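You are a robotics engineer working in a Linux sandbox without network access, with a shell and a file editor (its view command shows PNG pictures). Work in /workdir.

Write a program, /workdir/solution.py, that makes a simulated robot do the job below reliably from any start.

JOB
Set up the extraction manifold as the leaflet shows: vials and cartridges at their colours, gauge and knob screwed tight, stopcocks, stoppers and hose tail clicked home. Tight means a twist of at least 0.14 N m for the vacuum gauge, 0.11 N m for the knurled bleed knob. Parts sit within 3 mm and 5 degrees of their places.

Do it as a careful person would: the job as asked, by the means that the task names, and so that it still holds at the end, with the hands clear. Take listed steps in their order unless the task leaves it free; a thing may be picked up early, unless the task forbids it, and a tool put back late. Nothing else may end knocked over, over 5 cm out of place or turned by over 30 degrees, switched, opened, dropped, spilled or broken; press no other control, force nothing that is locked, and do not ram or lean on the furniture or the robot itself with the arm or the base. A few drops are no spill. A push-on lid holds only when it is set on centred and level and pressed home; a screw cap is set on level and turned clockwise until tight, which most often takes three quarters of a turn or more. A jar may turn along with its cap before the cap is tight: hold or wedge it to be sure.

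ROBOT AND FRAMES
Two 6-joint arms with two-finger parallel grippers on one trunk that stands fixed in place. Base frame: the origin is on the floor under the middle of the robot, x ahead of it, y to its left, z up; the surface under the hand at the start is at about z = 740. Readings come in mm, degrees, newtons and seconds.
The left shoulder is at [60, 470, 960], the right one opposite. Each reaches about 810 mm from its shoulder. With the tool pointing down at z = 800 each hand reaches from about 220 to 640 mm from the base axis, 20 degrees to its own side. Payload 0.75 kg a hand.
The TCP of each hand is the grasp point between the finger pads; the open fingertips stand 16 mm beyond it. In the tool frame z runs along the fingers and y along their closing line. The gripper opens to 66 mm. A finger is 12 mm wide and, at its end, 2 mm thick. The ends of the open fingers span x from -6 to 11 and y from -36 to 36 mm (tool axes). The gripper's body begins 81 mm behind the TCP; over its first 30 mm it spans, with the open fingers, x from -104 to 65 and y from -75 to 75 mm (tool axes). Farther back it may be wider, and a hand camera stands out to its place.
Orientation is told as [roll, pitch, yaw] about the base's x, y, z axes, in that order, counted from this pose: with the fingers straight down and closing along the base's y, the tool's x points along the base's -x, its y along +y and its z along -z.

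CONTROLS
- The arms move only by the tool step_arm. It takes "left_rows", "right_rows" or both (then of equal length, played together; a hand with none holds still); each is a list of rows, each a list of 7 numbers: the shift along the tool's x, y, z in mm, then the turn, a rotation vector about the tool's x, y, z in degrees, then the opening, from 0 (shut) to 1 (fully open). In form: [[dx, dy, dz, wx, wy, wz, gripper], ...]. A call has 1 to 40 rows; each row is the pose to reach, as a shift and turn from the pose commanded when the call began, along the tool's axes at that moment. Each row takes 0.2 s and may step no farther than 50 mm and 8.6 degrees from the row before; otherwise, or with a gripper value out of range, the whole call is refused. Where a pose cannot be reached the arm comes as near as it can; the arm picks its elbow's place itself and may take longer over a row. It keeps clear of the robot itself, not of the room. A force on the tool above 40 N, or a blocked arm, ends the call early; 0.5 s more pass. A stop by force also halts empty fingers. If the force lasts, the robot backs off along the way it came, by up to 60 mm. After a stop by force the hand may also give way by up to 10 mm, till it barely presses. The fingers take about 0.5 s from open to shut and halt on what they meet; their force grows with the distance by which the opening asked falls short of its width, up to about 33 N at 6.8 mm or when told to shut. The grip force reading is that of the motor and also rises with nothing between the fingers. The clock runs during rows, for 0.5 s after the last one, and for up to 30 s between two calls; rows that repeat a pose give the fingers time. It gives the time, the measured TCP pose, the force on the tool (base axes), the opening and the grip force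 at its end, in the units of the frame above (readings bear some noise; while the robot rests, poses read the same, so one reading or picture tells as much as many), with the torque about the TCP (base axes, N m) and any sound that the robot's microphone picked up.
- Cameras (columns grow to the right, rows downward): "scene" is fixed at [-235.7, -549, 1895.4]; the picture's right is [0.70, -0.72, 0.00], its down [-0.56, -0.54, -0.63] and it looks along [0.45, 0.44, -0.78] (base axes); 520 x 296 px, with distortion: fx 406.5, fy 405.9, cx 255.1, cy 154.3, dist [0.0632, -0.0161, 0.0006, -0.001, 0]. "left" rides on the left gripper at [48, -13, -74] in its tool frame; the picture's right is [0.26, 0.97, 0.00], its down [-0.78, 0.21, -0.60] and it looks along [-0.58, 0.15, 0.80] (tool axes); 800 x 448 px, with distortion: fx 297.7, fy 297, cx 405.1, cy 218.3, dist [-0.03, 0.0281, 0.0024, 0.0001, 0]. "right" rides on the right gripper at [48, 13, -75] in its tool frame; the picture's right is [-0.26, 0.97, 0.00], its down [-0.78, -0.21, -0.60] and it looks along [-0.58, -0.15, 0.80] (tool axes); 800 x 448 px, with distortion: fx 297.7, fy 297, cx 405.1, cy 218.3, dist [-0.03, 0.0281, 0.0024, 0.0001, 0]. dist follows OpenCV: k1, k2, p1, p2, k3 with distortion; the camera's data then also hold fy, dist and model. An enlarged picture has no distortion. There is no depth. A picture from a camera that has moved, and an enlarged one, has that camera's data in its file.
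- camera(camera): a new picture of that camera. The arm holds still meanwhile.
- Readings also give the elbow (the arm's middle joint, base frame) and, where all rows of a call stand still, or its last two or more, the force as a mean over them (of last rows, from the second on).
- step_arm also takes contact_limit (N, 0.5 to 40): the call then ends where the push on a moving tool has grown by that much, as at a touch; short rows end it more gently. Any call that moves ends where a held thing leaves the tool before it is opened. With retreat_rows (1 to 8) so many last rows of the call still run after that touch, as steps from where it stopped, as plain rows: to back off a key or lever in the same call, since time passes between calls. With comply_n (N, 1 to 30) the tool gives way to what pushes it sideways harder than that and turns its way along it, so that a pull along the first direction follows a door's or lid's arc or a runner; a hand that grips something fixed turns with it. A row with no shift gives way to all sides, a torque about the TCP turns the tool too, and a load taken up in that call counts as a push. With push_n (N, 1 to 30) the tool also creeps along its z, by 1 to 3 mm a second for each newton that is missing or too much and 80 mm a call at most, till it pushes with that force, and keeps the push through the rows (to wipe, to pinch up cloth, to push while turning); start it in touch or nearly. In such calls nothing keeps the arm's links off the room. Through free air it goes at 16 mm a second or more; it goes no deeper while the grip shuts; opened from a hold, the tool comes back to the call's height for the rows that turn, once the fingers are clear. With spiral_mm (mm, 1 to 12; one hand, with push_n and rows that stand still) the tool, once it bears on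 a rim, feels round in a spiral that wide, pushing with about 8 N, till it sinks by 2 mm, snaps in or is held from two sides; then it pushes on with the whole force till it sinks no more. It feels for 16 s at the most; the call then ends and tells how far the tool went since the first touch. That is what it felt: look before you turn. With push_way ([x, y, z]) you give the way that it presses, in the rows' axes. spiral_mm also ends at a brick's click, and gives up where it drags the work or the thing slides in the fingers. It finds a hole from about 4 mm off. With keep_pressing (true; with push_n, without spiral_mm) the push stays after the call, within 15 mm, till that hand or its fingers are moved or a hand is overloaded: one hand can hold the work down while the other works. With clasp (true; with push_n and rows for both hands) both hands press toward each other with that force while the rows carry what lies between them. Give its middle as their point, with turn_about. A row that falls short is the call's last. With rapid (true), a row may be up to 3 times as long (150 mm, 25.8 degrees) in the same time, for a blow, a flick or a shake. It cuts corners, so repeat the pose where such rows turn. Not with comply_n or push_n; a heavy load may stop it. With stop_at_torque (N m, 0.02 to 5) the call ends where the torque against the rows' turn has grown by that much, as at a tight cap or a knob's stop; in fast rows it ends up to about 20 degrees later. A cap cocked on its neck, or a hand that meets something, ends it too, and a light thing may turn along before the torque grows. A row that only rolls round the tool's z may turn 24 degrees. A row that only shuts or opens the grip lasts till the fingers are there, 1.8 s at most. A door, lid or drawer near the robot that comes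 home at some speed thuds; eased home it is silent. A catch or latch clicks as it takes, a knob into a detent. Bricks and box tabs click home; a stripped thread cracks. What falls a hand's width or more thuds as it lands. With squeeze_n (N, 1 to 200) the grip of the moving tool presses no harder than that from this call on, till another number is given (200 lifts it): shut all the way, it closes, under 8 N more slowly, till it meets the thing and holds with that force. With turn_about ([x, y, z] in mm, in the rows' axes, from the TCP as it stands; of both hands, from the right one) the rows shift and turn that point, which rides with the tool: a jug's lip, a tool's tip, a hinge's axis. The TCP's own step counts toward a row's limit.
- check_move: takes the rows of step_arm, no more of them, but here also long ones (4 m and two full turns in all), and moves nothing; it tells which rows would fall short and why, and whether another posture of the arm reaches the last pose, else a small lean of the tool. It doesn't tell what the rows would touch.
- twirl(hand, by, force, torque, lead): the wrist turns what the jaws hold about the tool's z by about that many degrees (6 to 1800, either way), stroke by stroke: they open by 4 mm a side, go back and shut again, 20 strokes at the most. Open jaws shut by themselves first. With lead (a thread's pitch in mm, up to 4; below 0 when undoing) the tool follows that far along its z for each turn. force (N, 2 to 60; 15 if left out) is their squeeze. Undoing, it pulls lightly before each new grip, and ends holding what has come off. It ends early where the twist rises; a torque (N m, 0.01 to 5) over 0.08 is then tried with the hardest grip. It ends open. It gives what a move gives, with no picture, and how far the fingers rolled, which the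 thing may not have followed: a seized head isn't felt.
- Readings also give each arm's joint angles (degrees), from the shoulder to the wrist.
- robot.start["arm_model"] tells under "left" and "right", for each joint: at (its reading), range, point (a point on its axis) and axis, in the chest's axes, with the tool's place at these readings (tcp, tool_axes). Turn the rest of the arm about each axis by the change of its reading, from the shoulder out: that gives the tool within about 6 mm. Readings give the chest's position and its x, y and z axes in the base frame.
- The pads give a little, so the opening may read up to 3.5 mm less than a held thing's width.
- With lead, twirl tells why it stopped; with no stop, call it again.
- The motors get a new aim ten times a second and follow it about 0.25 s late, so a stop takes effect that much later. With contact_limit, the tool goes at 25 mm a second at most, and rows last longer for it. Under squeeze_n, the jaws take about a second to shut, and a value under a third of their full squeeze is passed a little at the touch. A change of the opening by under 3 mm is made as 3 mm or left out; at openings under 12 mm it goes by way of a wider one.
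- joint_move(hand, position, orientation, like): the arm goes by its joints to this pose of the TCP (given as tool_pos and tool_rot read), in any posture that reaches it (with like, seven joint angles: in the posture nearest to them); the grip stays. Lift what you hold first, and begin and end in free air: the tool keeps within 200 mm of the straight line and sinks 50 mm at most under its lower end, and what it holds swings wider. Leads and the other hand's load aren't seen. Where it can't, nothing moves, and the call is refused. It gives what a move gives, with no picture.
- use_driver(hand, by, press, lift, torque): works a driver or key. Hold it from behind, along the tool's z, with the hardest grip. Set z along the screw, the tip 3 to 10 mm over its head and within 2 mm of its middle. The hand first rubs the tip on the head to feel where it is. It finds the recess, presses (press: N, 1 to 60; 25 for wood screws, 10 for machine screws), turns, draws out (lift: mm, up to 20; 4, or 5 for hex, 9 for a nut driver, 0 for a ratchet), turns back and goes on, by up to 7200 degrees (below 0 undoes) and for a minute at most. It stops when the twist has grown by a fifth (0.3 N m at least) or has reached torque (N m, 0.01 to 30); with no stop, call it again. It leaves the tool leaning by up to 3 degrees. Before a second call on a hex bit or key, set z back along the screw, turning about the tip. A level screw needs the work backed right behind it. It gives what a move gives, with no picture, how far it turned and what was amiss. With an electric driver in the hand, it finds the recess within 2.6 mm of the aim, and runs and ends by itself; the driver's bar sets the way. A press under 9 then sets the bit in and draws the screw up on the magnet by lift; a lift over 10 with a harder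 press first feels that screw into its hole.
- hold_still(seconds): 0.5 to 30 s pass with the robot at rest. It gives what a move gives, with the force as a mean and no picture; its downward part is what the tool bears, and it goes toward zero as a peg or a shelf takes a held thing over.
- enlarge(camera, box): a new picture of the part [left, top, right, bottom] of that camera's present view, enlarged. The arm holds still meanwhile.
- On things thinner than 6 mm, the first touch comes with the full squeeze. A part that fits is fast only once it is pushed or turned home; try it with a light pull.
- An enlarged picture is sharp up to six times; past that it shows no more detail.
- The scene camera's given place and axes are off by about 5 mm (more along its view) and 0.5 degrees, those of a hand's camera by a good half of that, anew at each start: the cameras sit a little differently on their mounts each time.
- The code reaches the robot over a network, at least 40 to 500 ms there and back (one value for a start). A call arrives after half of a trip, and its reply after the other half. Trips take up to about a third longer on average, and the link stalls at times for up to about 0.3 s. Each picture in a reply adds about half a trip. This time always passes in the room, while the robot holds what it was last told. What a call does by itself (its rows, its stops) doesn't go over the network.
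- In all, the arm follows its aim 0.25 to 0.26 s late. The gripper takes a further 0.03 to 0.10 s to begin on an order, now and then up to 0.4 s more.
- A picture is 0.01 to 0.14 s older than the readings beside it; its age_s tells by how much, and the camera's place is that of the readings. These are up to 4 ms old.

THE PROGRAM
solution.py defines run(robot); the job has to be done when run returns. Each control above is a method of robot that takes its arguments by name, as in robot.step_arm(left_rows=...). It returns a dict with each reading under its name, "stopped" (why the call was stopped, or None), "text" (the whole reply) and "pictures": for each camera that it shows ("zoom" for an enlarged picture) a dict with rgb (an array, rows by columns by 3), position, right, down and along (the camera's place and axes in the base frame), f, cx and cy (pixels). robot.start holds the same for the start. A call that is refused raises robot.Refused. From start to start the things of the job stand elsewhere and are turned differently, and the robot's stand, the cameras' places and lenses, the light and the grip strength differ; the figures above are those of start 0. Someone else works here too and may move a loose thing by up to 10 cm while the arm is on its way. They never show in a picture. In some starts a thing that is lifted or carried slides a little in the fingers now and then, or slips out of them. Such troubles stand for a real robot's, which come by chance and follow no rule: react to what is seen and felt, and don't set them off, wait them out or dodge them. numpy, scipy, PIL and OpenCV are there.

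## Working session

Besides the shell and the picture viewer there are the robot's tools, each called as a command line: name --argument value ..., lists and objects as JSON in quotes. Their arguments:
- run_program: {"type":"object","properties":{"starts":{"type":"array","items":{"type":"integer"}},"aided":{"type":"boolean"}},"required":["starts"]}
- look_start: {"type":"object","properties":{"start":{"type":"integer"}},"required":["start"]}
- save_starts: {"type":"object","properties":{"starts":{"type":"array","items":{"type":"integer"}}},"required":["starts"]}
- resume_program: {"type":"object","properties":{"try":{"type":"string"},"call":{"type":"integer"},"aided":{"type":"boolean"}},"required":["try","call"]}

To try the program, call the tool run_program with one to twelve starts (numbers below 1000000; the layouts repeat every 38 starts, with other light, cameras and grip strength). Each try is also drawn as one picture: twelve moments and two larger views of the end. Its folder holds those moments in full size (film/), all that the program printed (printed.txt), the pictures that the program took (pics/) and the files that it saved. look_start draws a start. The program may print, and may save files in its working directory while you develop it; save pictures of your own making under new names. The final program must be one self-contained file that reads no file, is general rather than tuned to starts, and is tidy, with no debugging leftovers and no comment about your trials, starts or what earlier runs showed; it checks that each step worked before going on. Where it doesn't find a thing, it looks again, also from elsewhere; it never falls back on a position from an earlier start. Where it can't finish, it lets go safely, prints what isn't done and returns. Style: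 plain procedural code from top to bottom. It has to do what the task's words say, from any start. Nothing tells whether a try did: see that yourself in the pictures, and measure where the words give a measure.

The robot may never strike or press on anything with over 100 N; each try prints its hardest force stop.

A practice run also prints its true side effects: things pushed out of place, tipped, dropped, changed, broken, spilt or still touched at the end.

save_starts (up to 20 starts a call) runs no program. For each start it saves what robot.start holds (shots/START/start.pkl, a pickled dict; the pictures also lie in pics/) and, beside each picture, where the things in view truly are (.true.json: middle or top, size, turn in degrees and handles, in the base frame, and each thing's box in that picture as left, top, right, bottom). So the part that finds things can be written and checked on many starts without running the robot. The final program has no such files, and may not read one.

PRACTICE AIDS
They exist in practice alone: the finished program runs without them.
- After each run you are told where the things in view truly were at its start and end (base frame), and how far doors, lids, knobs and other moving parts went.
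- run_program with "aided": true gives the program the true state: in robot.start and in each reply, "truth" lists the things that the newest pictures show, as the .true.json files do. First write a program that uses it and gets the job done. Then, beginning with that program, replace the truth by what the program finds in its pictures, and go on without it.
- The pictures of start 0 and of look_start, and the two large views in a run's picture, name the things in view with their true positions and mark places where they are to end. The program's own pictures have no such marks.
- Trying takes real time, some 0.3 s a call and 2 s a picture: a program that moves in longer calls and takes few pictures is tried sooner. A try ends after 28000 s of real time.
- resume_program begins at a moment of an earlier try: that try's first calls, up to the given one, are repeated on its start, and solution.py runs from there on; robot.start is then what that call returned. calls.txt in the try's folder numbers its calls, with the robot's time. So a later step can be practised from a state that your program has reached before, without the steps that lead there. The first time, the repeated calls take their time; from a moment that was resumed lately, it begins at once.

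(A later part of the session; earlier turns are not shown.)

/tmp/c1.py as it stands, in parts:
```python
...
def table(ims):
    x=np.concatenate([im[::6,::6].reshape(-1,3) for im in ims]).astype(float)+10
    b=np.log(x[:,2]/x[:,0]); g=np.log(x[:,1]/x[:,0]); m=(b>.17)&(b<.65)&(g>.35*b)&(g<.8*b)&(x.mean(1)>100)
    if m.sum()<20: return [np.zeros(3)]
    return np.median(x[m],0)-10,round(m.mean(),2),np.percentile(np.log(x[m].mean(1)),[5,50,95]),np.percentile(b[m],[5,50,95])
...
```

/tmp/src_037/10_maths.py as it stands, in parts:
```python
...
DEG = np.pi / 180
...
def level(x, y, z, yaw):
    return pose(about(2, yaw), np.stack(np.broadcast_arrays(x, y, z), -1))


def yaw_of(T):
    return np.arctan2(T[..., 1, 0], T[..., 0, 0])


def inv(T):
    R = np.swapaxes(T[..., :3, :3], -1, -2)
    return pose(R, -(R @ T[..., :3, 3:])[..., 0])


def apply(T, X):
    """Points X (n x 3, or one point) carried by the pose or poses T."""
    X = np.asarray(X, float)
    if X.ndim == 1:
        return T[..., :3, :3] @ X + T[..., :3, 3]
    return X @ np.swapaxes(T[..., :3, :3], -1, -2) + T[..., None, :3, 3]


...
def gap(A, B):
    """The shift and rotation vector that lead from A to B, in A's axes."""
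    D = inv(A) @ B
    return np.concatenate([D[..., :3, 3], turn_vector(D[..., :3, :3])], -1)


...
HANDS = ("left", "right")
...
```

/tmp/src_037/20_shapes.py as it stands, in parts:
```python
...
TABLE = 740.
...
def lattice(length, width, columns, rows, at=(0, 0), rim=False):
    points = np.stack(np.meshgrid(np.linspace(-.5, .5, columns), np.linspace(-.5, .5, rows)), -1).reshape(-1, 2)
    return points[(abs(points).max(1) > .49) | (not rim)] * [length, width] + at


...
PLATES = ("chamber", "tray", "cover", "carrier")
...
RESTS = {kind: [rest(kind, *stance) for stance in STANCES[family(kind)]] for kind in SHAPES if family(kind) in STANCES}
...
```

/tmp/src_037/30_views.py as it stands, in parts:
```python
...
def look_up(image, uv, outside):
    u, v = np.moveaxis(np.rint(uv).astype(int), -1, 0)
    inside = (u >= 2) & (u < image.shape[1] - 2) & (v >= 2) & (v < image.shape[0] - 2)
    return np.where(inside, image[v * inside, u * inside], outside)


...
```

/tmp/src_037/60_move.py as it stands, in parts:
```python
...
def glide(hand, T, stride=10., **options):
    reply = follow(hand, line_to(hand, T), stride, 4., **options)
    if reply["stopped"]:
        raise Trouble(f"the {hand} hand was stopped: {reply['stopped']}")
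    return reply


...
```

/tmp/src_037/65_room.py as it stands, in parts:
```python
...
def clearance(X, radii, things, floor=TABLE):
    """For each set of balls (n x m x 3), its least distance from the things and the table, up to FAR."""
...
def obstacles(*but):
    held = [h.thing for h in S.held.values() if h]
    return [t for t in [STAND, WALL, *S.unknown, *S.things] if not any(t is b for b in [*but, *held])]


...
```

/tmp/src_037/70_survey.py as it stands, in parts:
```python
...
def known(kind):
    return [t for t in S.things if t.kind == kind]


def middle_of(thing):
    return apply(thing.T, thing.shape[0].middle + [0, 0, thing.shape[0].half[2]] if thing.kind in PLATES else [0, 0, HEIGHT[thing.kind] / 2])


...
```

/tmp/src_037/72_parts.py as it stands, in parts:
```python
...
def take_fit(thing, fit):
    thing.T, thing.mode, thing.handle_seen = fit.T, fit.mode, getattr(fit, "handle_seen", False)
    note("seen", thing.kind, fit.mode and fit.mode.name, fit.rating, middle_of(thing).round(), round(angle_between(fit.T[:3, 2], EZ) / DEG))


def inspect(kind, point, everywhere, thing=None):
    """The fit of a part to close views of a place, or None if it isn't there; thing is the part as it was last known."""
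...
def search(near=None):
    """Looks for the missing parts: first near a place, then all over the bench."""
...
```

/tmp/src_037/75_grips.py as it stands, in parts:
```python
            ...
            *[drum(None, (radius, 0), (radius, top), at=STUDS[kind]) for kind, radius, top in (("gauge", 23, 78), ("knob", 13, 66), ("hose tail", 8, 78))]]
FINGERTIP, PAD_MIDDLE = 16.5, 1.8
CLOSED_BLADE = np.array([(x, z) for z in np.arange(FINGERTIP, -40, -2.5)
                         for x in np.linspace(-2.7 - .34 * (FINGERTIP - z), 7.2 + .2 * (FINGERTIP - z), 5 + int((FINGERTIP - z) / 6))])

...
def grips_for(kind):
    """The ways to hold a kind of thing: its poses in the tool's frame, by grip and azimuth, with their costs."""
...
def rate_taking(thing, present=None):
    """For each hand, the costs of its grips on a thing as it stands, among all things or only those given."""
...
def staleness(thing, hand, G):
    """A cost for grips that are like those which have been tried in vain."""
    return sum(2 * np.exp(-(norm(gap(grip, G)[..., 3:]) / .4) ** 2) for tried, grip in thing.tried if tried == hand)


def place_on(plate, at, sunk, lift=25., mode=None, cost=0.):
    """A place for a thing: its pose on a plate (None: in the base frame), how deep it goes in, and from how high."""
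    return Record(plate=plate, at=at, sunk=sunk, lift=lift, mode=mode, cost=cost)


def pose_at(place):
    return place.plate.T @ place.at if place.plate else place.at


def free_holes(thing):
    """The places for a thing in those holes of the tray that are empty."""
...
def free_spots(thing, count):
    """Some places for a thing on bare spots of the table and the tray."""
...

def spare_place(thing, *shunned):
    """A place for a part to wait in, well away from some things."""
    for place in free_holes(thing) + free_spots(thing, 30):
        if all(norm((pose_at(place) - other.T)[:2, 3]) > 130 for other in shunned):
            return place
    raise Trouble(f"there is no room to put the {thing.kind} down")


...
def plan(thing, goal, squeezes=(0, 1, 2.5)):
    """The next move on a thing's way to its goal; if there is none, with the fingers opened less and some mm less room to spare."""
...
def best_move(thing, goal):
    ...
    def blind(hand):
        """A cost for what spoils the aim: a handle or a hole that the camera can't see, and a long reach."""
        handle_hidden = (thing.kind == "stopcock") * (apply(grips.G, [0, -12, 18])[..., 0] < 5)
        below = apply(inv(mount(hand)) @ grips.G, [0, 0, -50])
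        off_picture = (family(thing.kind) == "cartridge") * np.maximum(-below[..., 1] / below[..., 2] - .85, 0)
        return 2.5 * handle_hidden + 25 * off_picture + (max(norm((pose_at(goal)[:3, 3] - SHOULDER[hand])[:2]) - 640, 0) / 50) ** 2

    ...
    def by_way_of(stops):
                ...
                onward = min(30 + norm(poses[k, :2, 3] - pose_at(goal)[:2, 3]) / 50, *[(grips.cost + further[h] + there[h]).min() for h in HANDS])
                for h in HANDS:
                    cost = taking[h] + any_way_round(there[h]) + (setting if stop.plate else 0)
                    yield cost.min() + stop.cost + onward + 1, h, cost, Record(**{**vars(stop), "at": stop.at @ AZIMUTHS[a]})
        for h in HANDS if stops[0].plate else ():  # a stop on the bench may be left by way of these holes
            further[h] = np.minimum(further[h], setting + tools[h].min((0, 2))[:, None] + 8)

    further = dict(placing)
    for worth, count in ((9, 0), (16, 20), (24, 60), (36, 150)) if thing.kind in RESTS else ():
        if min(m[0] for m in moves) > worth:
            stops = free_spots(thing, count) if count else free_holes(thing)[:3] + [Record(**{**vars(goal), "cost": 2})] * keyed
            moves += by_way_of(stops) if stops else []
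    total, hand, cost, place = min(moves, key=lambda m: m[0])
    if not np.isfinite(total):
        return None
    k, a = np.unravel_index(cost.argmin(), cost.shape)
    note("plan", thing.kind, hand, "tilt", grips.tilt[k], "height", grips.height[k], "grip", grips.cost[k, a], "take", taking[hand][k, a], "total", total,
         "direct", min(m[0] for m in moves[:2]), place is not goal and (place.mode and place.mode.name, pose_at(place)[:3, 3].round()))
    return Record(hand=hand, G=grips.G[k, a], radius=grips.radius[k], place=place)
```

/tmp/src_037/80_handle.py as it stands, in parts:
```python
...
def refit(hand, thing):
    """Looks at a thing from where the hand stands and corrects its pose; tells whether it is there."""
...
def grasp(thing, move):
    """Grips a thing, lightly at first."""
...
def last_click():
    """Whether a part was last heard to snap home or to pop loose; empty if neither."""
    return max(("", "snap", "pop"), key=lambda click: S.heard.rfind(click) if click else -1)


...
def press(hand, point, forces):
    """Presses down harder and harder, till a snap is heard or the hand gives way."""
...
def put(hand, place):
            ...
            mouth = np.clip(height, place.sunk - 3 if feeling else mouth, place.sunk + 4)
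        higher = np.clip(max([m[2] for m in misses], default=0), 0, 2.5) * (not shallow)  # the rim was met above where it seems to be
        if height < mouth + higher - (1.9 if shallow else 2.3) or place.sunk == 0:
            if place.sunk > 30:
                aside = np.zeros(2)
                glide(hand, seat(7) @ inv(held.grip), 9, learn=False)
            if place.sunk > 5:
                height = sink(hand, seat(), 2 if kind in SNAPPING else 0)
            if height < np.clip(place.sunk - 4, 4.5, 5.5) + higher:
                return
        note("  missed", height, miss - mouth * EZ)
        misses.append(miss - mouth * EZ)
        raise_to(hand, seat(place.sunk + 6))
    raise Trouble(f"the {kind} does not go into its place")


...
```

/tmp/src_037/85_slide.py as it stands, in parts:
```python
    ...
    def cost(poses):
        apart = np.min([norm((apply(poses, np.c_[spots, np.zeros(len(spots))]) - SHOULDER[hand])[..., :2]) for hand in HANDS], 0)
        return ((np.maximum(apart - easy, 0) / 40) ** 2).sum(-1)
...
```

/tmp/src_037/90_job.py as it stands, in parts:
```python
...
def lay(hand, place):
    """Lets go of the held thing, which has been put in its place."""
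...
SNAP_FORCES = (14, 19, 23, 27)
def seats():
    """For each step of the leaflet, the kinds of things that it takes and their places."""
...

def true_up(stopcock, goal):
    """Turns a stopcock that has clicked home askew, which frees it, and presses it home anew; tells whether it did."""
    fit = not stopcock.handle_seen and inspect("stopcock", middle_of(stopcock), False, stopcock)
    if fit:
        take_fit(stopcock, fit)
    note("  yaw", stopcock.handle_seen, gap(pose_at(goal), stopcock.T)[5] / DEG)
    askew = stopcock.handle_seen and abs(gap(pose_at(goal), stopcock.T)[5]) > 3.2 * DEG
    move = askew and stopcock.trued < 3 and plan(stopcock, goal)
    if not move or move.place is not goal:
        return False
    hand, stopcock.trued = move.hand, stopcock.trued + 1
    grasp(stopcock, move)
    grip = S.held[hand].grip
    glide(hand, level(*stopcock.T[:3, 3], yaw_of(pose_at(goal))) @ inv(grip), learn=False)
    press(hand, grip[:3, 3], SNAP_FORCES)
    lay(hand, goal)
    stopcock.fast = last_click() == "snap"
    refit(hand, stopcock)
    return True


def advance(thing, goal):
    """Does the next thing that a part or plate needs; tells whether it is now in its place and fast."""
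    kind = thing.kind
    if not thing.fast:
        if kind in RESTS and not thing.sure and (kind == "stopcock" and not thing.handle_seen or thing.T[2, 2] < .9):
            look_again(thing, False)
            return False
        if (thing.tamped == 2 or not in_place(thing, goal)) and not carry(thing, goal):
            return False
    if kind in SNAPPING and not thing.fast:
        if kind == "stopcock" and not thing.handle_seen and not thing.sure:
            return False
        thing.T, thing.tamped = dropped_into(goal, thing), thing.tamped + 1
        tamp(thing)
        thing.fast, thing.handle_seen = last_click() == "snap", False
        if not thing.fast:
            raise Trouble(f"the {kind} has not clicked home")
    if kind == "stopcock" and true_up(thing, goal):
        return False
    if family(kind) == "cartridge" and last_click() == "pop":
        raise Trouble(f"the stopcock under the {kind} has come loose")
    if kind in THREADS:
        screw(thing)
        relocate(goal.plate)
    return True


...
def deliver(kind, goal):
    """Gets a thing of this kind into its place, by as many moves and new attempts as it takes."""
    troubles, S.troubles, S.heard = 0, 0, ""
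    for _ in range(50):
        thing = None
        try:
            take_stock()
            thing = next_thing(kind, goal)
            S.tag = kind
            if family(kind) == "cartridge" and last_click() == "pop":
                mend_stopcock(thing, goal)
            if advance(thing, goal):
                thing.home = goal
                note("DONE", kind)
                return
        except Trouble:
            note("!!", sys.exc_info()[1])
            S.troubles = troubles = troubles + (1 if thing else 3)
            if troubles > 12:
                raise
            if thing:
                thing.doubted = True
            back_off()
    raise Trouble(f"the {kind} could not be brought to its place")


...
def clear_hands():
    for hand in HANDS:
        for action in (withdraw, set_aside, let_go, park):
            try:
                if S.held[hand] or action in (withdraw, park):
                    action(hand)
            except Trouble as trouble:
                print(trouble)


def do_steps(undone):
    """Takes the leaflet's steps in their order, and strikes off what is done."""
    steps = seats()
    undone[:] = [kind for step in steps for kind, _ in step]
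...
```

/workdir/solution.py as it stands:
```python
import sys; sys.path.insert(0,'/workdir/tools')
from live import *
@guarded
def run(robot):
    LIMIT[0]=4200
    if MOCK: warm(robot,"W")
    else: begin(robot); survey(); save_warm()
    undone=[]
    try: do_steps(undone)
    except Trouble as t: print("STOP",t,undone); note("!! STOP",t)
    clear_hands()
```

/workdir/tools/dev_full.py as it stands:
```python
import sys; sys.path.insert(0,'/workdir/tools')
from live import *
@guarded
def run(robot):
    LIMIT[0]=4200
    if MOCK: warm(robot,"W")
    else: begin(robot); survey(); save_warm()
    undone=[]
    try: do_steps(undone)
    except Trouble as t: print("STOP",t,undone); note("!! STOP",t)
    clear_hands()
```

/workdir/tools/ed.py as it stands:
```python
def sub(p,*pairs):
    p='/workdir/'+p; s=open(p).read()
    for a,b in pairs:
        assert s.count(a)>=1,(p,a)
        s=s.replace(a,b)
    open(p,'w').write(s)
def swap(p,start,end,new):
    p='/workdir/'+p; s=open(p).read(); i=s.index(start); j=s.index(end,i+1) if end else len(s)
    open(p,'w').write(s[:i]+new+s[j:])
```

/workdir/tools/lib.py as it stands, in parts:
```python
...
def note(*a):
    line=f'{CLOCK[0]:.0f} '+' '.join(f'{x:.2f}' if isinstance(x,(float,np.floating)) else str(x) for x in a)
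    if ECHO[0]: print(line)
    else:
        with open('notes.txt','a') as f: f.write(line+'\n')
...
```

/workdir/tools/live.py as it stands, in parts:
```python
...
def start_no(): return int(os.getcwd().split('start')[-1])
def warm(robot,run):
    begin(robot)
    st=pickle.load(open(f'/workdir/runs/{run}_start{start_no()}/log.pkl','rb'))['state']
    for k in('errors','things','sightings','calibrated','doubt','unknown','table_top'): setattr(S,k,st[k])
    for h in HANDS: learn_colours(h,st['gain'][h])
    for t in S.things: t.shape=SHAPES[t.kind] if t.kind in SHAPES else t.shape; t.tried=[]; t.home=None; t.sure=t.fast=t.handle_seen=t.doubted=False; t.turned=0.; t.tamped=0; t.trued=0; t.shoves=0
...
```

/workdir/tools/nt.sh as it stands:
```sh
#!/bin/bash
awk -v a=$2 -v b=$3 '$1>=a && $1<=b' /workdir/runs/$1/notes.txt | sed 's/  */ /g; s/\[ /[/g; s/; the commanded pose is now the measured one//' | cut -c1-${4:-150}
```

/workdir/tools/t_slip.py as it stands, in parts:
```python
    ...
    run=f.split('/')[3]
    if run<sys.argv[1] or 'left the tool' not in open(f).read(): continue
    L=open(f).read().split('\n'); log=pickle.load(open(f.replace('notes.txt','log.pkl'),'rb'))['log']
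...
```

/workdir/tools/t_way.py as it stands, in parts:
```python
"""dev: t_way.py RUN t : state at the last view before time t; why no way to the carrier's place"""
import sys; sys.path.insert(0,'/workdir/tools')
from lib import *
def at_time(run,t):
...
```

```bash
cd /workdir; cat > /tmp/e3.py <<'EOF'
import sys; sys.path.insert(0,'/workdir/tools')
from ed import *
sub('src/75_grips.py',
("""def spare_place(""","""def plate_spots(plate, count):
    \"\"\"Some places for the carrier or the cover on the bare table.\"\"\"
    spots = S.random.uniform(*BENCH, (3000, 2))
    poses = level(*spots.T, TABLE, S.random.uniform(0, 2 * np.pi, len(spots)))
    X = apply(poses, np.array([(*at, z) for at in lattice(240, 110, 13, 6) for z in (6, 36)]))
    good = (clearance(X, 0, obstacles(plate), 0) > 30) & look_up(S.table_top, (X[..., :2] - BENCH[0]) / 4, 0).all(1)
    return [place_on(None, T, 0, 40) for T in poses[good][:count]]


def spare_place("""),
("""    for worth, count in ((9, 0), (16, 20), (24, 60), (36, 150)) if thing.kind in RESTS else ():
        if min(m[0] for m in moves) > worth:
            stops = free_spots(thing, count) if count else free_holes(thing)[:3] + [Record(**{**vars(goal), "cost": 2})] * keyed
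            moves += by_way_of(stops) if stops else []
""","""    for worth, count in ((9, 0), (16, 20), (24, 60), (36, 150)):
        if min(m[0] for m in moves) > worth:
            if thing.kind in PLATES:
                stops = plate_spots(thing, count or 20)
            else:
                stops = free_spots(thing, count) if count else free_holes(thing)[:3] + [Record(**{**vars(goal), "cost": 2})] * keyed
            moves += by_way_of(stops) if stops else []
"""),
("""        \"\"\"A cost for what spoils the aim: a handle or a hole that the camera can't see, and a long reach.\"\"\"
        handle_hidden = (thing.kind == "stopcock") * (apply(grips.G, [0, -12, 18])[..., 0] < 5)
""","""        \"\"\"A cost for what spoils the aim: a handle or a hole that the camera can't see, a slight hold, a long reach.\"\"\"
        handle = (thing.kind == "stopcock") * (2.5 * (apply(grips.G, [0, -12, 18])[..., 0] < 5) + (grips.height[:, None] > SLIGHT_HOLD))
"""),
("return 2.5 * handle_hidden + 25","return handle + 25"),
("FINGERTIP, PAD_MIDDLE = 16.5, 1.8\n","FINGERTIP, PAD_MIDDLE = 16.5, 1.8\nSLIGHT_HOLD = 32  # held higher up than this, a stopcock turns easily in the fingers\n"))
swap('src/90_job.py','def true_up(','def advance(','''def true_up(stopcock, goal):
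    """Turns a stopcock that has clicked home askew, which frees it, and presses it home anew; tells whether it did."""
    fit = not stopcock.handle_seen and inspect("stopcock", middle_of(stopcock), False, stopcock)
    if fit:
        take_fit(stopcock, fit)
    askew = abs(gap(pose_at(goal), stopcock.T)[5]) * stopcock.handle_seen
    note("  yaw", stopcock.handle_seen, gap(pose_at(goal), stopcock.T)[5] / DEG)
    if askew < 3.2 * DEG:
        return False
    grips, S.cramped = grips_for("stopcock"), 1
    hold = (grips.tilt / 45) ** 2 + 8 * (grips.height > SLIGHT_HOLD) + 100 * (abs(grips.tilt) > 70)
    costs = {h: cost + hold[:, None] + staleness(stopcock, h, grips.G) for h, cost in rate_taking(stopcock).items()}
    hand = min(HANDS, key=lambda h: costs[h].min())
    k, a = np.unravel_index(costs[hand].argmin(), grips.cost.shape)
    note("true up", hand, grips.tilt[k], grips.height[k], a * 15, costs[hand][k, a])
    if stopcock.trued == 4 or costs[hand][k, a] > 100:
        print(f"A stopcock stays {askew / DEG:.0f} degrees askew.")
        return False
    stopcock.trued += 1
    grasp(stopcock, Record(hand=hand, G=grips.G[k, a], radius=grips.radius[k], place=goal))
    grip, tried = S.held[hand].grip, stopcock.tried
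    glide(hand, level(*stopcock.T[:3, 3], yaw_of(pose_at(goal))) @ inv(grip), learn=False)
    press(hand, grip[:3, 3], SNAP_FORCES)
    lay(hand, goal)
    stopcock.fast, stopcock.tried = last_click() == "snap", tried
    refit(hand, stopcock)
    return True


''')
EOF
python /tmp/e3.py; grep -n "def lattice" -A8 src/10_maths.py src/20_shapes.py; grep -n "def level" -A5 src/10_maths.py; grep -n "^BENCH" src/*.py; sed -n 85,92p src/20_shapes.py | cut -c1-220; cat > /tmp/t5.py <<'EOF'
import sys; sys.path.insert(0,'/workdir/tools')
from t_way import *
D,V,v=at_time('037_start135',1170); S.held=dict.fromkeys(HANDS); S.cramped=0
c=known('cover')[0]; goal=seats()[4][0][1]; T0=c.T
for i in range(3):
    c.T=T0
    for j in range(3):
        t=time.time(); m=plan(c,goal); print(round(time.time()-t,1))
        if m.place is goal: break
        c.T=pose_at(m.place)
EOF
python /tmp/t5.py
```

```text
src/20_shapes.py:59:def lattice(length, width, columns, rows, at=(0, 0), rim=False):
src/20_shapes.py-60-    points = np.stack(np.meshgrid(np.linspace(-.5, .5, columns), np.linspace(-.5, .5, rows)), -1).reshape(-1, 2)
src/20_shapes.py-61-    return points[(abs(points).max(1) > .49) | (not rim)] * [length, width] + at
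src/20_shapes.py-62-
src/20_shapes.py-63-
src/20_shapes.py-64-PORTS = {colour: (x, 0.) for colour, x in COLOUR_PLACES.items()}
src/20_shapes.py-65-SPARE_PORTS = [(-62., 36.), (62., 36.)]
src/20_shapes.py-66-STUDS = {"gauge": (180.3, 28.2), "knob": (162.3, -32.), "hose tail": (208.3, -32.)}
src/20_shapes.py-67-TRAY_HOLES = [(x, y) for y in (90, 30) for x in (-66, -22, 22, 66)] + [(-66, -30), (-22, -30)]
56:def level(x, y, z, yaw):
57-    return pose(about(2, yaw), np.stack(np.broadcast_arrays(x, y, z), -1))
58-
59-
60-def yaw_of(T):
61-    return np.arctan2(T[..., 1, 0], T[..., 0, 0])
src/50_find.py:5:BENCH = np.array([[150., -560.], [850., 950.]])
SHAPES = {
    "chamber": [piece("block", *[(oblong(107.4 - 2 * b, 109.6 - 2 * b, (174.5, 0), 1.5), z) for b, z in ((0, .3), (0, 37.2), (2.9, 40))]),
                *[drum("brass", (3.8, BLOCK_TOP), (3.8, 49.5), (2.5, 50.9), at=STUDS[k]) for k in ("gauge", "knob")],
                drum("clear", (2.9, BLOCK_TOP), (2.9, 48.5), (1.9, 49.5), at=STUDS["hose tail"]),
                hollow(bevelled("clear", 240, 110, .5, 114.4, 1.1, 4.5)),
                block(240, 110, 0, 8), *[block(240, 8, 0, RIM, (0, y)) for y in (-51, 51)],
                *[block(8, 110, 0, RIM, (x, 0)) for x in (-116, 116)]],
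    "cover": [bevelled("white", 240, 110, COVER_UNDERSIDE, COVER_TOP, 1.8), *colour_squares(26, 24, -36, COVER_TOP + .1),
0 plan cover left tilt 40 height 50.75 grip 0.87 take 1.60 total 4.90 direct inf (None, array([456., 566., 740.]))
2.6
0 plan cover left tilt 0 height 50.75 grip 0.91 take 1.27 total 1.66 direct 1.66 False
0.4
0 plan cover left tilt -40 height 50.75 grip 0.91 take 1.60 total 4.66 direct inf (None, array([405., 592., 740.]))
2.6
0 plan cover left tilt 0 height 50.75 grip 0.91 take 1.27 total 1.66 direct 1.66 False
0.4
0 plan cover left tilt -40 height 50.75 grip 0.91 take 1.60 total 4.66 direct inf (None, array([426., 584., 740.]))
2.5
0 plan cover left tilt 0 height 50.75 grip 0.91 take 1.27 total 1.66 direct 1.66 False
0.4
```

```bash
cd /workdir; tools/nt.sh 037_start129 1035 1235 150 | grep -v "arrive\|closed" | cut -c1-150; grep "gauge" runs/037_start129/notes.txt | head -3 | cut -c1-150
```

```text
1035 plate chamber 0.59 [126] [0.09 -2.97 -1.54 -0.15 0.39 1.02] sd [0.63 1.31 1.96 0.35]
1035 DONE knob
1048 inspect gauge [303. -386. 758.] [('inverted', 0.89), ('inverted', 0.74), ('lying', 0.1)]
1048 seen gauge inverted 0.89 [303. -386. 758.] 180
1048 off gauge [-369.58 -513.57 -6.44 -24.17 -177.17 0.17]
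1048 plan gauge right tilt 140 height 23.40 grip 1.05 take 2.35 total 14.42 direct inf ('lying', array([342., -65., 762.]))
1062 refit gauge 0.84 0.84 281 [0.79 0.03 -0.42] [-0.15 -0.15 -0.31] [0.01 0. -1. 776.39]
1074 grip gauge 0 0.72 241 [-0.07 0.28 0.21] [0.69 0.58 -0.72]
1074 turn 2.07
1082 grip gauge 0 0.62 243 [0.16 0.13 -0.05] [1.43 -0.44 -1.27]
1088 sink 0 [-0.02 -0.01 0.25] [-10.5, -8.6, 4.8] 42.20
1093 refit gauge 0.79 0.79 283 [-1.37 -1.59 0.54] [-0.21 -0.14 -0.23] [-0.97 0.25 0. 762.59]
1100 inspect gauge [325. -57. 763.] [('lying', 0.77), ('lying', 0.74), ('lying', 0.29)]
1100 seen gauge lying 0.77 [325. -57. 762.] 90
1100 off gauge [-238.96 -220.12 -21.04 -94.68 58.18 104.69]
1100 plan gauge left tilt 70 height 23.40 grip 1.19 take 3.18 total 7.01 direct 7.01 False
1117 refit gauge 0.80 0.80 239 [-0.33 0.73 -0.7 ] [-2.51 -2.17 -0.12] [-0.98 0.22 0.05 761.7 ]
1131 grip gauge 0 0.66 192 [1.13 0.52 -1.69] [-0.17 2.72 1.71]
1131 turn 1.80
1140 grip gauge 0 0.56 200 [2.9 -0.29 -2.44] [0.45 -0.88 0.03]
1140 plate chamber 0.71 [147] [-0.53 2.3 2.06 0.13 -0.06 -0.46] sd [0.28 0.24 0.25 0.05]
1147 sink 0 [1.42 -0.3 4.53] [-11.8, 0.9, 5.1] 42.50
1148 sink 0 [2.27 -0.94 4.35] [-12.4, 1.8, 7.5] 42.50
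1150 sink 5 [2.46 -0.93 4.25] [-10.6, 0.5, 10.7] 42.50
1151 sink 10 [2.57 -0.95 4.14] [-3.1, -0.3, 14.4] 42.50
1151 missed 4.14 [2.27 -0.94 -2.05]
1156 grip gauge 0 0.57 191 [0.06 -0.15 -0.3 ] [0.15 -0.01 -0.13]
1156 plate chamber 0.80 [145] [-0.31 1.99 1.91 0.17 -0.08 -0.43] sd [0.28 0.24 0.23 0.05]
1162 sink 0 [0.07 -0.54 6.03] [-11.5, 1.3, 4.6] 42.50
1163 sink 0 [0.92 -0.71 4.32] [-11.7, 1.8, 7.5] 42.50
1164 sink 5 [1.25 -0.74 4.32] [-6.2, -0.1, 9.7] 42.50
1166 sink 10 [1.38 -0.7 4.22] [-10.8, 0.6, 15.1] 42.50
1166 missed 4.22 [0.92 -1.21 -2.08]
1170 grip gauge 0 0.51 193 [0.62 -0.26 -0.69] [1.35 -0.81 0.35]
1170 plate chamber 0.79 [155] [-0.43 2.07 1.7 0.3 -0.17 -0.46] sd [0.27 0.23 0.24 0.05]
1178 sink 0 [-0.17 0.05 4.02] [-7.8, 2.2, 4.9] 42.50
1179 sink 0 [1.38 -0.74 3.71] [-9.2, 2.4, 8.6] 42.50
1181 sink 5 [1.58 -0.84 3.61] [-1.4, 1.9, 10.8] 42.50
1182 sink 10 [1.75 -0.98 3.42] [-10.9, 2.3, 17.7] 42.50
1184 sink 0 [2.61 -1.73 3.53] [-11.8, 2.0, 9.6] 42.50
1185 sink 5 [2.76 -1.73 3.43] [5.1, 0.4, 9.8] 42.50
1186 sink 10 [2.79 -1.83 3.43] [2.8, -1.0, 15.2] 42.50
1191 refit gauge 0.12 0.17 284 [2.14 19.42 0.88] [0.04 0.41 0.15] [-0.01 -0. 1. 786.41]
1191 !! the gauge has not stayed where it was put
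1198 plate chamber 0.81 [198] [-0.36 -1.01 -1.1 -0.51 -0.05 0.2 ] sd [0.25 0.3 0.44 0.09]
1206 inspect gauge [503. 214. 803.] [('lying', 0.26), ('leaning', 0.16), ('lying', 0.06)]
1224 seen gauge lying 0.81 [513. 187. 802.] 89
1232 inspect gauge [513. 187. 802.] [('lying', 0.71), ('lying', 0.66), ('lying', 0.31)]
1232 seen gauge lying 0.71 [513. 187. 802.] 90
1232 off gauge [4.24 -10.22 17.21 74.72 65.58 -76.67]
1232 plan gauge left tilt -90 height 18.60 grip 2.33 take 4.23 total 14.73 direct inf ('lying', array([399., 9., 762.]))
216 seen gauge inverted 0.78 [ 303. -386.  758.] 180
1048   inspect gauge [ 303. -386.  758.] [('inverted', 0.89), ('inverted', 0.74), ('lying', 0.1)]
1048 seen gauge inverted 0.89 [ 303. -386.  758.] 180
```

```bash
cd /workdir; python - <<'EOF'
import glob,re,collections
rows=collections.defaultdict(list)
for f in sorted(glob.glob('runs/03[0-7]_start*/notes.txt')+glob.glob('runs/02[89]_start*/notes.txt')):
    plan=None; h=None
    L=open(f).read().splitlines()
    for i,l in enumerate(L):
        w=l.split()
        m=re.search(r' plan (.*?) (left|right) tilt (-?\d+)',l)
        if m: plan=(m.group(1).split()[-1],int(m.group(3)),l.rstrip().endswith('False')); h=None
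        if len(w)>1 and w[1]=='sink': h=float(re.findall(r'-?\d+\.\d*',l.split('[')[1])[2])
        if len(w)>1 and w[1] in('press','refit') and plan and h is not None:
            bad=any('!!' in x for x in L[i:i+8] if abs(float(x.split()[0])-float(w[0]))<12)
            if plan[2]: rows[plan[0]].append((h,bad,plan[1],f[5:-10],w[0]))
            h=None
for k,r in rows.items():
    good=sorted(x[0] for x in r if not x[1]); print(k,len(good),'good: lo',good[:3],'median',good[len(good)//2],'hi',good[-8:]); print('   bad',[(x[0],x[2],x[3],x[4]) for x in r if x[1]])
EOF
```

```text
tail 51 good: lo [0.04, 0.76, 0.87] median 1.73 hi [2.47, 2.47, 2.58, 2.7, 2.78, 2.79, 2.86, 2.9]
   bad []
gauge 48 good: lo [-0.79, -0.67, -0.59] median 0.29 hi [0.93, 0.95, 1.09, 1.1, 1.13, 1.18, 1.27, 1.52]
   bad [(3.43, 70, '037_start129', '1191')]
knob 48 good: lo [-0.49, -0.29, -0.15] median 0.75 hi [1.52, 1.64, 1.64, 1.66, 1.68, 1.7, 1.98, 2.12]
   bad []
vial 170 good: lo [-2.76, -2.19, -1.77] median -0.37 hi [0.67, 0.67, 0.69, 0.69, 0.7, 0.73, 0.74, 0.75]
   bad [(0.34, 0, '037_start135', '1154'), (0.78, 0, '037_start150', '1196')]
stopper 82 good: lo [0.48, 0.66, 1.03] median 1.95 hi [2.69, 2.71, 2.73, 2.75, 2.77, 2.78, 2.78, 3.5]
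   bad [(2.29, 70, '037_start131', '1561')]
stopcock 187 good: lo [0.11, 0.47, 0.48] median 1.9 hi [2.71, 2.72, 2.73, 2.74, 2.75, 2.78, 2.78, 3.36]
   bad [(1.64, 70, '028_start16', '1747'), (2.02, 40, '028_start2', '1479'), (1.9, 60, '030_start62', '1848'), (2.65, 50, '035_start33', '170'), (2.14, -40, '036_start77', '2478'), (1.55, 50, '036_start81', '1373'), (1.21, 30, '037_start134', '1910'), (1.76, 40, '037_start145', '1449')]
cartridge 145 good: lo [-12.73, -10.66, -6.61] median 0.35 hi [1.04, 1.07, 1.18, 1.31, 1.55, 1.59, 4.5, 5.48]
   bad [(-0.89, 60, '028_start16', '2253'), (1.93, 40, '030_start62', '2172'), (0.22, 10, '030_start64', '1850'), (0.23, 70, '036_start104', '2751'), (0.43, 50, '036_start112', '2107'), (-0.25, 60, '036_start112', '2522'), (0.42, 50, '036_start81', '1872'), (0.63, 50, '036_start83', '2423'), (-0.58, 60, '036_start84', '2420')]
```

```bash
cd /workdir; python - <<'EOF'
import sys; sys.path.insert(0,'/workdir/tools')
from ed import *
sub('src/80_handle.py',("if height < np.clip(place.sunk - 4, 4.5, 5.5) + higher:","if height < higher + (min(place.sunk - 3.7, 5.5) if place.sunk > 5 else 4.5):"))
import glob,re,collections
cnt=collections.Counter(); n=0
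for f in sorted(glob.glob('runs/03[0-7]_start*/notes.txt')+glob.glob('runs/02[6-9]_start*/notes.txt')):
    plan=None; n+=1; closed=0
    for l in open(f):
        m=re.search(r' plan (.*?) (left|right) tilt (-?\d+) height (\S+)',l)
        if m: plan=m.groups(); cnt[plan[0].split()[-1]]+=1
        if ' closed ' in l: closed=float(l.split()[0]); last='closed'
        if l.split()[1:2] in (['sink'],['press'],['turn'],['grip']): last=l.split()[1]
        if '>>' in l and ('left the tool' in l or 'thud' in l): print(f[5:-10],l.split()[0],plan,'after',float(l.split()[0])-closed,last,'thud'*('thud' in l))
print(n,cnt)
EOF
```

```text
026_start20 161 ('knob', 'right', '-10', '20.00') after 6.0 turn 
026_start20 599 ('knob', 'left', '0', '20.00') after 151.0 turn 
027_start11 1324 ('carrier', 'left', '0', '76.00') after 3.0 closed 
029_start26 521 ('gauge', 'left', '-40', '28.20') after 7.0 turn thud
029_start26 608 ('gauge', 'left', '30', '28.20') after 6.0 turn thud
030_start28 1516 ('stopper', 'right', '100', '11.00') after 233.0 press 
036_start110 2421 ('stopcock', 'right', '100', '34.50') after 2.0 closed 
036_start112 2104 ('blue cartridge', 'right', '50', '58.33') after 112.0 sink thud
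036_start112 2519 ('yellow cartridge', 'right', '60', '58.33') after 107.0 sink thud
036_start77 545 ('hose tail', 'right', '70', '23.00') after 52.0 sink 
036_start77 2648 ('stopcock', 'left', '-70', '34.50') after 2.0 closed 
036_start79 2442 ('stopcock', 'left', '-90', '34.50') after 2.0 closed 
036_start84 2008 ('stopcock', 'left', '40', '34.50') after 2.0 closed 
036_start84 2420 ('blue cartridge', 'right', '60', '58.33') after 37.0 sink thud
036_start88 1193 ('knob', 'left', '10', '20.00') after 526.0 sink 
037_start127 264 ('hose tail', 'left', '70', '7.25') after 3.0 closed 
037_start129 1907 ('stopper', 'right', '100', '14.50') after 5.0 turn 
037_start131 1563 ('stopper', 'left', '70', '11.00') after 29.0 press 
037_start134 436 ('hose tail', 'left', '-40', '7.25') after 2.0 closed 
64 Counter({'stopcock': 390, 'cartridge': 241, 'vial': 184, 'tail': 127, 'stopper': 108, 'gauge': 90, 'knob': 71, 'carrier': 71, 'cover': 54})
```

```bash
cd /workdir; python - <<'EOF'
import sys; sys.path.insert(0,'/workdir/tools')
from ed import *
sub('src/90_job.py',("""        except Trouble:
            note("!!", sys.exc_info()[1])
            S.troubles = troubles = troubles + (1 if thing else 3)
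            if troubles > 12:
                raise
""","""        except Trouble as trouble:
            note("!!", trouble)
            S.troubles = troubles = troubles + (1 if thing else 3)
            if troubles > 12:
                raise
            print(f"Trying again, since {trouble}.")
"""))
sub('tools/live.py',("def warm(robot,run):","import lib as _lib; _lib.print=lambda *a:note('print',*a) if 'askew' in str(a) else None\ndef warm(robot,run):"))
EOF
head -20 tools/live.py | cut -c1-200; (python tools/mock.py 21 > /tmp/mock3.txt 2>&1 &) ; python tools/mock.py 20 > /tmp/mock7.txt 2>&1; sleep 25; tail -n 3 /tmp/mock3.txt | cut -c1-200; tail -n 3 /tmp/mock7.txt | cut -c1-200; grep "plan cover\|!!" /tmp/m_start21/notes.txt | cut -c1-150; grep -c DONE /tmp/m_start2[01]/notes.txt
```

```text
"""dev harness for live experiments"""
import sys; sys.path.insert(0,'/workdir/tools')
from lib import *
import lib, resource
LIMIT=[5000]; LOG=[]; ECHO[0]=False
class Rec:
    def __init__(s,robot): s.r=robot; s.start=robot.start; s.Refused=robot.Refused
    def __getattr__(s,k):
        def f(**kw):
            t=time.time(); r=getattr(s.r,k)(**kw)
            LOG.append((k,kw,{a:b for a,b in r.items() if a!='pictures'},time.time()-t)); CLOCK[0]=r.get('time_s',CLOCK[0])
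            x=' | '.join(l for l in r.get('text','').split('\n') if l and not l.startswith(('left_','right_','chest','truth','time_s','left joints allow','right joints allow','stops so far')))
            if CLOCK[0]>LIMIT[0]: raise RuntimeError('dev time limit')
            if x and k not in('camera','enlarge'): note('   >>',len(LOG),k,x[:400])
            return r
        return f
def save(**extra): pickle.dump(dict(log=LOG,**extra),open('log.pkl','wb'))
def extra_text(r): return ' | '.join(l for l in r['text'].split('\n') if not l.startswith(('left_','right_','chest','truth')))
ALL=[]
_take=take_view
cpu 151 calls 1080 MB 218
mock time 2239
cpu 187 calls 1048 MB 205
mock time 2123
1036 plan cover left tilt 40 height 50.75 grip 0.87 take 2.49 total 3.86 direct 3.86 False
1844 !! the stopcock under the red cartridge has come loose
/tmp/m_start20/notes.txt:20
/tmp/m_start21/notes.txt:20
```

```bash
cd /workdir; cp solution.py tools/dev_full.py; python tools/build.py; grep -n "sys\b\|note\|probe\|dev\b" solution.py | head; sed -n 1,16p solution.py; sed -n '/^def run/,$p' solution.py; python -m pyflakes solution.py 2>/dev/null | head; awk 'length>150' solution.py | wc -l
```

```text
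unused top: []
unread fields: set()
/workdir/solution.py 2939 lines; longest 183
635:def note_sighting(view, plate, seen, firmness):
733:def vote(views, probes, region, cell, yaws, count, apart, allowed=None, maps=None):
734:    """The best places (x, y, yaw, score) for a pattern of probes: groups of material, weight, height and points."""
735:    margin = int(max(72, *[norm(np.array(p[3])).max() for p in probes]) / cell) + 2
738:    for stuff, _, z, _ in probes:
741:    layers = [np.float32(maps[stuff, z, size]) * np.float32(weight / len(points)) for stuff, weight, z, points in probes]
745:        for layer, probe in zip(layers, probes):
746:            for i, j in np.rint(np.array(probe[3]) @ about(2, yaw)[:2, :2].T / cell).astype(int) + margin:
760:def part_probes(kind, mode, height):
774:    probes = [(stuff, weights[stuff] * len(points) / sum(map(len, layers.values())), z, np.array(points))
"""Sets up the extraction manifold: fittings, carrier, vials, cover, stoppers, stopcocks, cartridges."""
from functools import lru_cache
from types import SimpleNamespace as Record

import cv2
import numpy as np
from scipy.spatial.transform import Rotation

S = Record()  # all that is known of the robot and the bench; run() fills it


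class Trouble(Exception):
    """A step did not work out."""


# ------------------------------------------------------------------ poses (4 x 4, mm and radians)
def run(robot):
    undone = ["all steps"]
    try:
        begin(robot)
        survey()
        do_steps(undone)
        print("The manifold is set up.")
    except Trouble as trouble:
        print(f"Stopped: {trouble}. Not done: {', '.join(undone)}.")
    clear_hands()
3
```

run_program --starts '[173,172,167]'

```text
start 173: the program ran to its end; ended at 1957 s after 966 calls; force stops 13, the hardest at 40 N; side effects: none; picture: runs/038_start173/film.png
truly, at the start (base frame, mm): glass manifold chamber middle [552.0, 135.0, 797.0], turned -80.0 degrees; vial carrier middle [340.0, 420.0, 788.0], turned -94.0 degrees; manifold cover middle [736.0, 495.0, 772.0], turned 141.0 degrees; red collection vial middle [565.0, 407.0, 786.0], turned -102.0 degrees; red extraction cartridge middle [578.0, -81.0, 782.0], turned -41.0 degrees; yellow collection vial middle [556.0, 533.0, 786.0], turned -119.0 degrees; yellow extraction cartridge middle [630.0, -149.0, 782.0], turned -79.0 degrees; green collection vial middle [433.0, 303.0, 786.0], turned 59.0 degrees; green extraction cartridge middle [519.0, -78.0, 782.0], turned 95.0 degrees; blue collection vial middle [480.0, 462.0, 786.0], turned -147.0 degrees; blue extraction cartridge middle [555.0, -227.0, 790.0], turned -90.0 degrees; stopcock middle [491.0, -139.0, 769.0], turned -90.0 degrees; stopcock middle [491.0, -183.0, 769.0], turned -90.0 degrees; stopcock middle [491.0, -227.0, 769.0], turned -90.0 degrees; stopcock middle [469.0, -337.0, 745.0], turned 100.0 degrees; port stopper middle [425.0, -33.0, 746.0],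 turned 94.0 degrees
truly, at the end (base frame, mm): glass manifold chamber middle [528.0, 147.0, 797.0], turned -98.0 degrees; vial carrier middle [534.0, 201.0, 796.0], turned -99.0 degrees; manifold cover middle [743.0, 597.0, 772.0], turned 78.0 degrees; red collection vial middle [547.0, 284.0, 798.0], turned -96.0 degrees; red extraction cartridge middle [578.0, -81.0, 782.0], turned -41.0 degrees; yellow collection vial middle [541.0, 242.0, 798.0], turned 147.0 degrees; yellow extraction cartridge middle [630.0, -149.0, 782.0], turned -79.0 degrees; green collection vial middle [528.0, 161.0, 798.0], turned 66.0 degrees; green extraction cartridge middle [519.0, -78.0, 782.0], turned 95.0 degrees; blue collection vial middle [522.0, 117.0, 798.0], turned 143.0 degrees; blue extraction cartridge middle [555.0, -227.0, 790.0], turned -90.0 degrees; stopcock middle [491.0, -139.0, 769.0], turned -90.0 degrees; stopcock middle [491.0, -183.0, 769.0], turned -90.0 degrees; stopcock middle [491.0, -227.0, 769.0], turned -90.0 degrees; stopcock middle [469.0, -337.0, 745.0], turned 100.0 degrees; port stopper middle [425.0, -33.0, 746.0], turned 94.0 degrees
e the left arm was stopped on its way: stopped in row 5 (left hand): the force on the tool passed its limit at 40 N (the readings are from after the stop); the commanded pose is now the measured one.
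Trying again, since the left arm was stopped on its way: stopped in row 5 (left hand): the force on the tool passed its limit at 40 N (the readings are from after the stop); the commanded pose is now the measured one.
Trying again, since the left arm was stopped on its way: stopped in row 5 (left hand): the force on the tool passed its limit at 40 N (the readings are from after the stop); the commanded pose is now the measured one.
Trying again, since the left arm was stopped on its way: stopped in row 4 (left hand): the force on the tool passed its limit at 40 N (the readings are from after the stop); the commanded pose is now the measured one.
Trying again, since the left arm was stopped on its way: stopped in row 5 (left hand): the force on the tool passed its limit at 40 N (the readings are from after the stop); the commanded pose is now the measured one.
Trying again, since the left arm was stopped on its way: stopped in row 5 (left hand): the force on the tool passed its limit at 40 N (the readings are from after the stop); the commanded pose is now the measured one.
Trying again, since the left arm was stopped on its way: stopped in row 5 (left hand): the force on the tool passed its limit at 40 N (the readings are from after the stop); the commanded pose is now the measured one.
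Trying again, since the left arm was stopped on its way: stopped in row 4 (left hand): the force on the tool passed its limit at 40 N (the readings are from after the stop); the commanded pose is now the measured one.
Trying again, since the left hand was stopped: stopped in row 9 (left hand): the force on the tool passed its limit at 40 N (the readings are from after the stop); the commanded pose is now the measured one.
Trying again, since the left arm was stopped on its way: stopped in row 5 (left hand): the force on the tool passed its limit at 40 N (the readings are from after the stop); the commanded pose is now the measured one.
Stopped: the left arm was stopped on its way: stopped in row 4 (left hand): the force on the tool passed its limit at 40 N (the readings are from after the stop); the commanded pose is now the measured one. Not done: cover, stopper, stopper, stopcock, stopcock, stopcock, stopcock, red cartridge, yellow cartridge, green cartridge, blue cartridge.

start 172: the program ran to its end; ended at 2421 s after 1156 calls; force stops 3, the hardest at 40 N; side effects: none; picture: runs/038_start172/film.png
truly, at the start (base frame, mm): glass manifold chamber middle [470.0, 70.0, 797.0], turned -1.0 degrees; vial carrier middle [273.0, 442.0, 788.0], turned -88.0 degrees; manifold cover middle [642.0, 458.0, 772.0], turned 104.0 degrees; red collection vial middle [302.0, 274.0, 786.0], turned -84.0 degrees; red extraction cartridge middle [621.0, -194.0, 782.0], turned 18.0 degrees; yellow collection vial middle [363.0, 494.0, 786.0], turned -129.0 degrees; yellow extraction cartridge middle [636.0, -271.0, 782.0], turned 145.0 degrees; green collection vial middle [469.0, 276.0, 786.0], turned -95.0 degrees; green extraction cartridge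 middle [469.0, -174.0, 790.0], turned -102.0 degrees; blue collection vial middle [489.0, 462.0, 786.0], turned -128.0 degrees; blue extraction cartridge middle [683.0, -182.0, 782.0], turned 60.0 degrees; stopcock middle [406.0, -160.0, 769.0], turned -102.0 degrees; stopcock middle [397.0, -203.0, 769.0], turned -102.0 degrees; stopcock middle [388.0, -246.0, 769.0], turned -102.0 degrees; stopcock middle [580.0, -270.0, 745.0], turned 30.0 degrees; port stopper middle [351.0, -149.0, 763.0], turned -102.0 degrees
truly, at the end (base frame, mm): glass manifold chamber middle [433.0, 94.0, 797.0], turned 20.0 degrees; vial carrier middle [380.0, 77.0, 796.0], turned 20.0 degrees; manifold cover middle [383.0, 76.0, 863.0], turned 20.0 degrees; red extraction cartridge middle [304.0, 48.0, 942.0], turned 2.0 degrees; yellow extraction cartridge middle [345.0, 63.0, 942.0], turned 154.0 degrees; green extraction cartridge middle [421.0, 90.0, 942.0], turned -19.0 degrees; blue extraction cartridge middle [462.0, 104.0, 942.0], turned 116.0 degrees; stopcock middle [463.0, 100.0, 890.0], turned 18.0 degrees; stopcock middle [422.0, 86.0, 890.0], turned 18.0 degrees; stopcock middle [347.0, 59.0, 890.0], turned 21.0 degrees; stopcock middle [305.0, 44.0, 890.0], turned 19.0 degrees; port stopper middle [312.0, 89.0, 884.0], turned -4.0 degrees; port stopper middle [429.0, 131.0, 884.0], turned -21.0 degrees; vacuum gauge middle [542.0, 163.0, 799.0], turned 98.0 degrees; knurled bleed knob middle [545.0, 100.0, 792.0], turned -62.0 degrees; hose tail middle [589.0, 116.0, 799.0], turned 58.0 degrees
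Trying again, since the left arm was stopped on its way: stopped in row 6 (left hand): the held thing left the tool; the commanded pose is now the measured one.
Trying again, since the carrier is not where it was.
Trying again, since the carrier does not sit in its place.
The manifold is set up.

start 167: the program ran to its end; ended at 2771 s after 1404 calls; force stops 0; side effects: none; picture: runs/038_start167/film.png
truly, at the start (base frame, mm): glass manifold chamber middle [417.0, 129.0, 797.0], turned 6.0 degrees; vial carrier middle [242.0, 349.0, 788.0], turned -87.0 degrees; manifold cover middle [531.0, 487.0, 772.0], turned -100.0 degrees; red collection vial middle [412.0, 451.0, 786.0], turned -77.0 degrees; red extraction cartridge middle [455.0, -183.0, 790.0], turned -90.0 degrees; yellow collection vial middle [363.0, 611.0, 786.0], turned -72.0 degrees; yellow extraction cartridge middle [532.0, -226.0, 782.0], turned -159.0 degrees; green collection vial middle [349.0, 266.0, 786.0], turned -60.0 degrees; green extraction cartridge middle [552.0, -107.0, 782.0], turned -70.0 degrees; blue collection vial middle [418.0, 364.0, 786.0], turned -113.0 degrees; blue extraction cartridge middle [455.0, -227.0, 790.0], turned -90.0 degrees; stopcock middle [446.0, -79.0, 745.0], turned -105.0 degrees; stopcock middle [391.0, -183.0, 769.0], turned -90.0 degrees; stopcock middle [391.0, -227.0, 769.0], turned -90.0 degrees; stopcock middle [493.0, -357.0, 745.0], turned -152.0 degrees; port stopper middle [278.0, 11.0, 746.0], turned -5.0 degrees
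truly, at the end (base frame, mm): glass manifold chamber middle [402.0, 149.0, 797.0], turned 13.0 degrees; vial carrier middle [350.0, 137.0, 796.0], turned 12.0 degrees; manifold cover middle [350.0, 138.0, 863.0], turned 13.0 degrees; red extraction cartridge middle [268.0, 120.0, 941.0], turned 57.0 degrees; yellow collection vial middle [310.0, 129.0, 798.0], turned -91.0 degrees; yellow extraction cartridge middle [311.0, 129.0, 942.0], turned 163.0 degrees; green collection vial middle [389.0, 144.0, 798.0], turned 28.0 degrees; green extraction cartridge middle [389.0, 147.0, 942.0], turned 13.0 degrees; blue collection vial middle [433.0, 153.0, 798.0], turned 172.0 degrees; blue extraction cartridge middle [432.0, 156.0, 942.0], turned -122.0 degrees; stopcock middle [312.0, 125.0, 890.0], turned 13.0 degrees; stopcock middle [433.0, 152.0, 890.0], turned 13.0 degrees; stopcock middle [390.0, 143.0, 890.0], turned 13.0 degrees; stopcock middle [269.0, 116.0, 890.0], turned 14.0 degrees; port stopper middle [281.0, 160.0, 884.0], turned -142.0 degrees; port stopper middle [402.0, 187.0, 884.0], turned 162.0 degrees
Trying again, since the stopcock under the yellow cartridge has come loose.
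Trying again, since the stopcock under the red cartridge has come loose.
The manifold is set up.
```

```bash
cd /workdir; cut -c1-150 runs/038_start173/printed.txt | head -8; grep -c . runs/038_start173/calls.txt; sed -n '560,640p' runs/038_start173/calls.txt | awk '{printf "%s:%s:%s ", $1,$2,substr($4,1,4)}'; echo; ls runs/038_start173 runs/038_start173/film | head -30; ls runs/038_start173/pics | tail -3
```

```text
Trying again, since the left arm was stopped on its way: stopped in row 11 (left hand): the held thing left the tool; the commanded pose is now the me
Trying again, since the left arm was stopped on its way: stopped in row 5 (left hand): the force on the tool passed its limit at 40 N (the readings ar
Trying again, since the left arm was stopped on its way: stopped in row 5 (left hand): the force on the tool passed its limit at 40 N (the readings ar
Trying again, since the left arm was stopped on its way: stopped in row 5 (left hand): the force on the tool passed its limit at 40 N (the readings ar
Trying again, since the left arm was stopped on its way: stopped in row 5 (left hand): the force on the tool passed its limit at 40 N (the readings ar
Trying again, since the left arm was stopped on its way: stopped in row 4 (left hand): the force on the tool passed its limit at 40 N (the readings ar
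Trying again, since the left arm was stopped on its way: stopped in row 5 (left hand): the force on the tool passed its limit at 40 N (the readings ar
Trying again, since the left arm was stopped on its way: stopped in row 5 (left hand): the force on the tool passed its limit at 40 N (the readings ar
966
560:1201.5:step 561:1201.6:enla 562:1201.8:enla 563:1203.6:step 564:1205.5:step 565:1207.1:step 566:1208.7:step 567:1210.4:step 568:1211.8:step 569:1213.3:step 570:1214.8:step 571:1217.0:step 572:1218.4:step 573:1219.9:step 574:1220.9:step 575:1221.9:step 576:1224.3:step 577:1224.4:enla 578:1231.4:step 579:1231.5:enla 580:1235.0:step 581:1235.1:enla 582:1239.6:step 583:1239.7:enla 584:1244.4:step 585:1246.6:step 586:1246.7:came 587:1248.5:step 588:1251.2:step 589:1252.8:step 590:1254.6:step 591:1255.4:step 592:1257.9:step 593:1258.1:came 594:1261.2:step 595:1262.2:step 596:1264.1:step 597:1266.7:step 598:1267.5:join 599:1270.1:step 600:1270.2:came 601:1275.1:step 602:1275.2:enla 603:1281.8:step 604:1281.9:enla 605:1286.2:step 606:1287.2:step 607:1287.3:enla 608:1291.5:step 609:1295.3:step 610:1297.7:step 611:1297.8:enla 612:1302.5:step 613:1306.4:step 614:1308.2:step 615:1308.3:came 616:1310.2:step 617:1312.8:step 618:1314.5:step 619:1316.3:step 620:1318.0:step 621:1319.8:step 622:1321.2:step 623:1323.6:step 624:1323.7:came 625:1325.5:step 626:1326.5:step 627:1327.3:join 628:1329.3:step 629:1329.4:came 630:1331.8:step 631:1333.5:step 632:1334.9:step 633:1336.0:step 634:1337.0:step 635:1339.4:step 636:1343.1:step 637:1343.2:came 638:1349.5:step 639:1349.6:enla 640:1353.4:step 
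runs/038_start173:
calls.txt
film
film.png
pics
printed.txt
solution.py

runs/038_start173/film:
00_0s.png
01_57s.png
02_101s.png
03_172s.png
04_313s.png
05_490s.png
06_673s.png
07_935s.png
08_1157s.png
09_1429s.png
10_1670s.png
11_1957s.png
997_zoom.png
999_left.json
999_left.png
```

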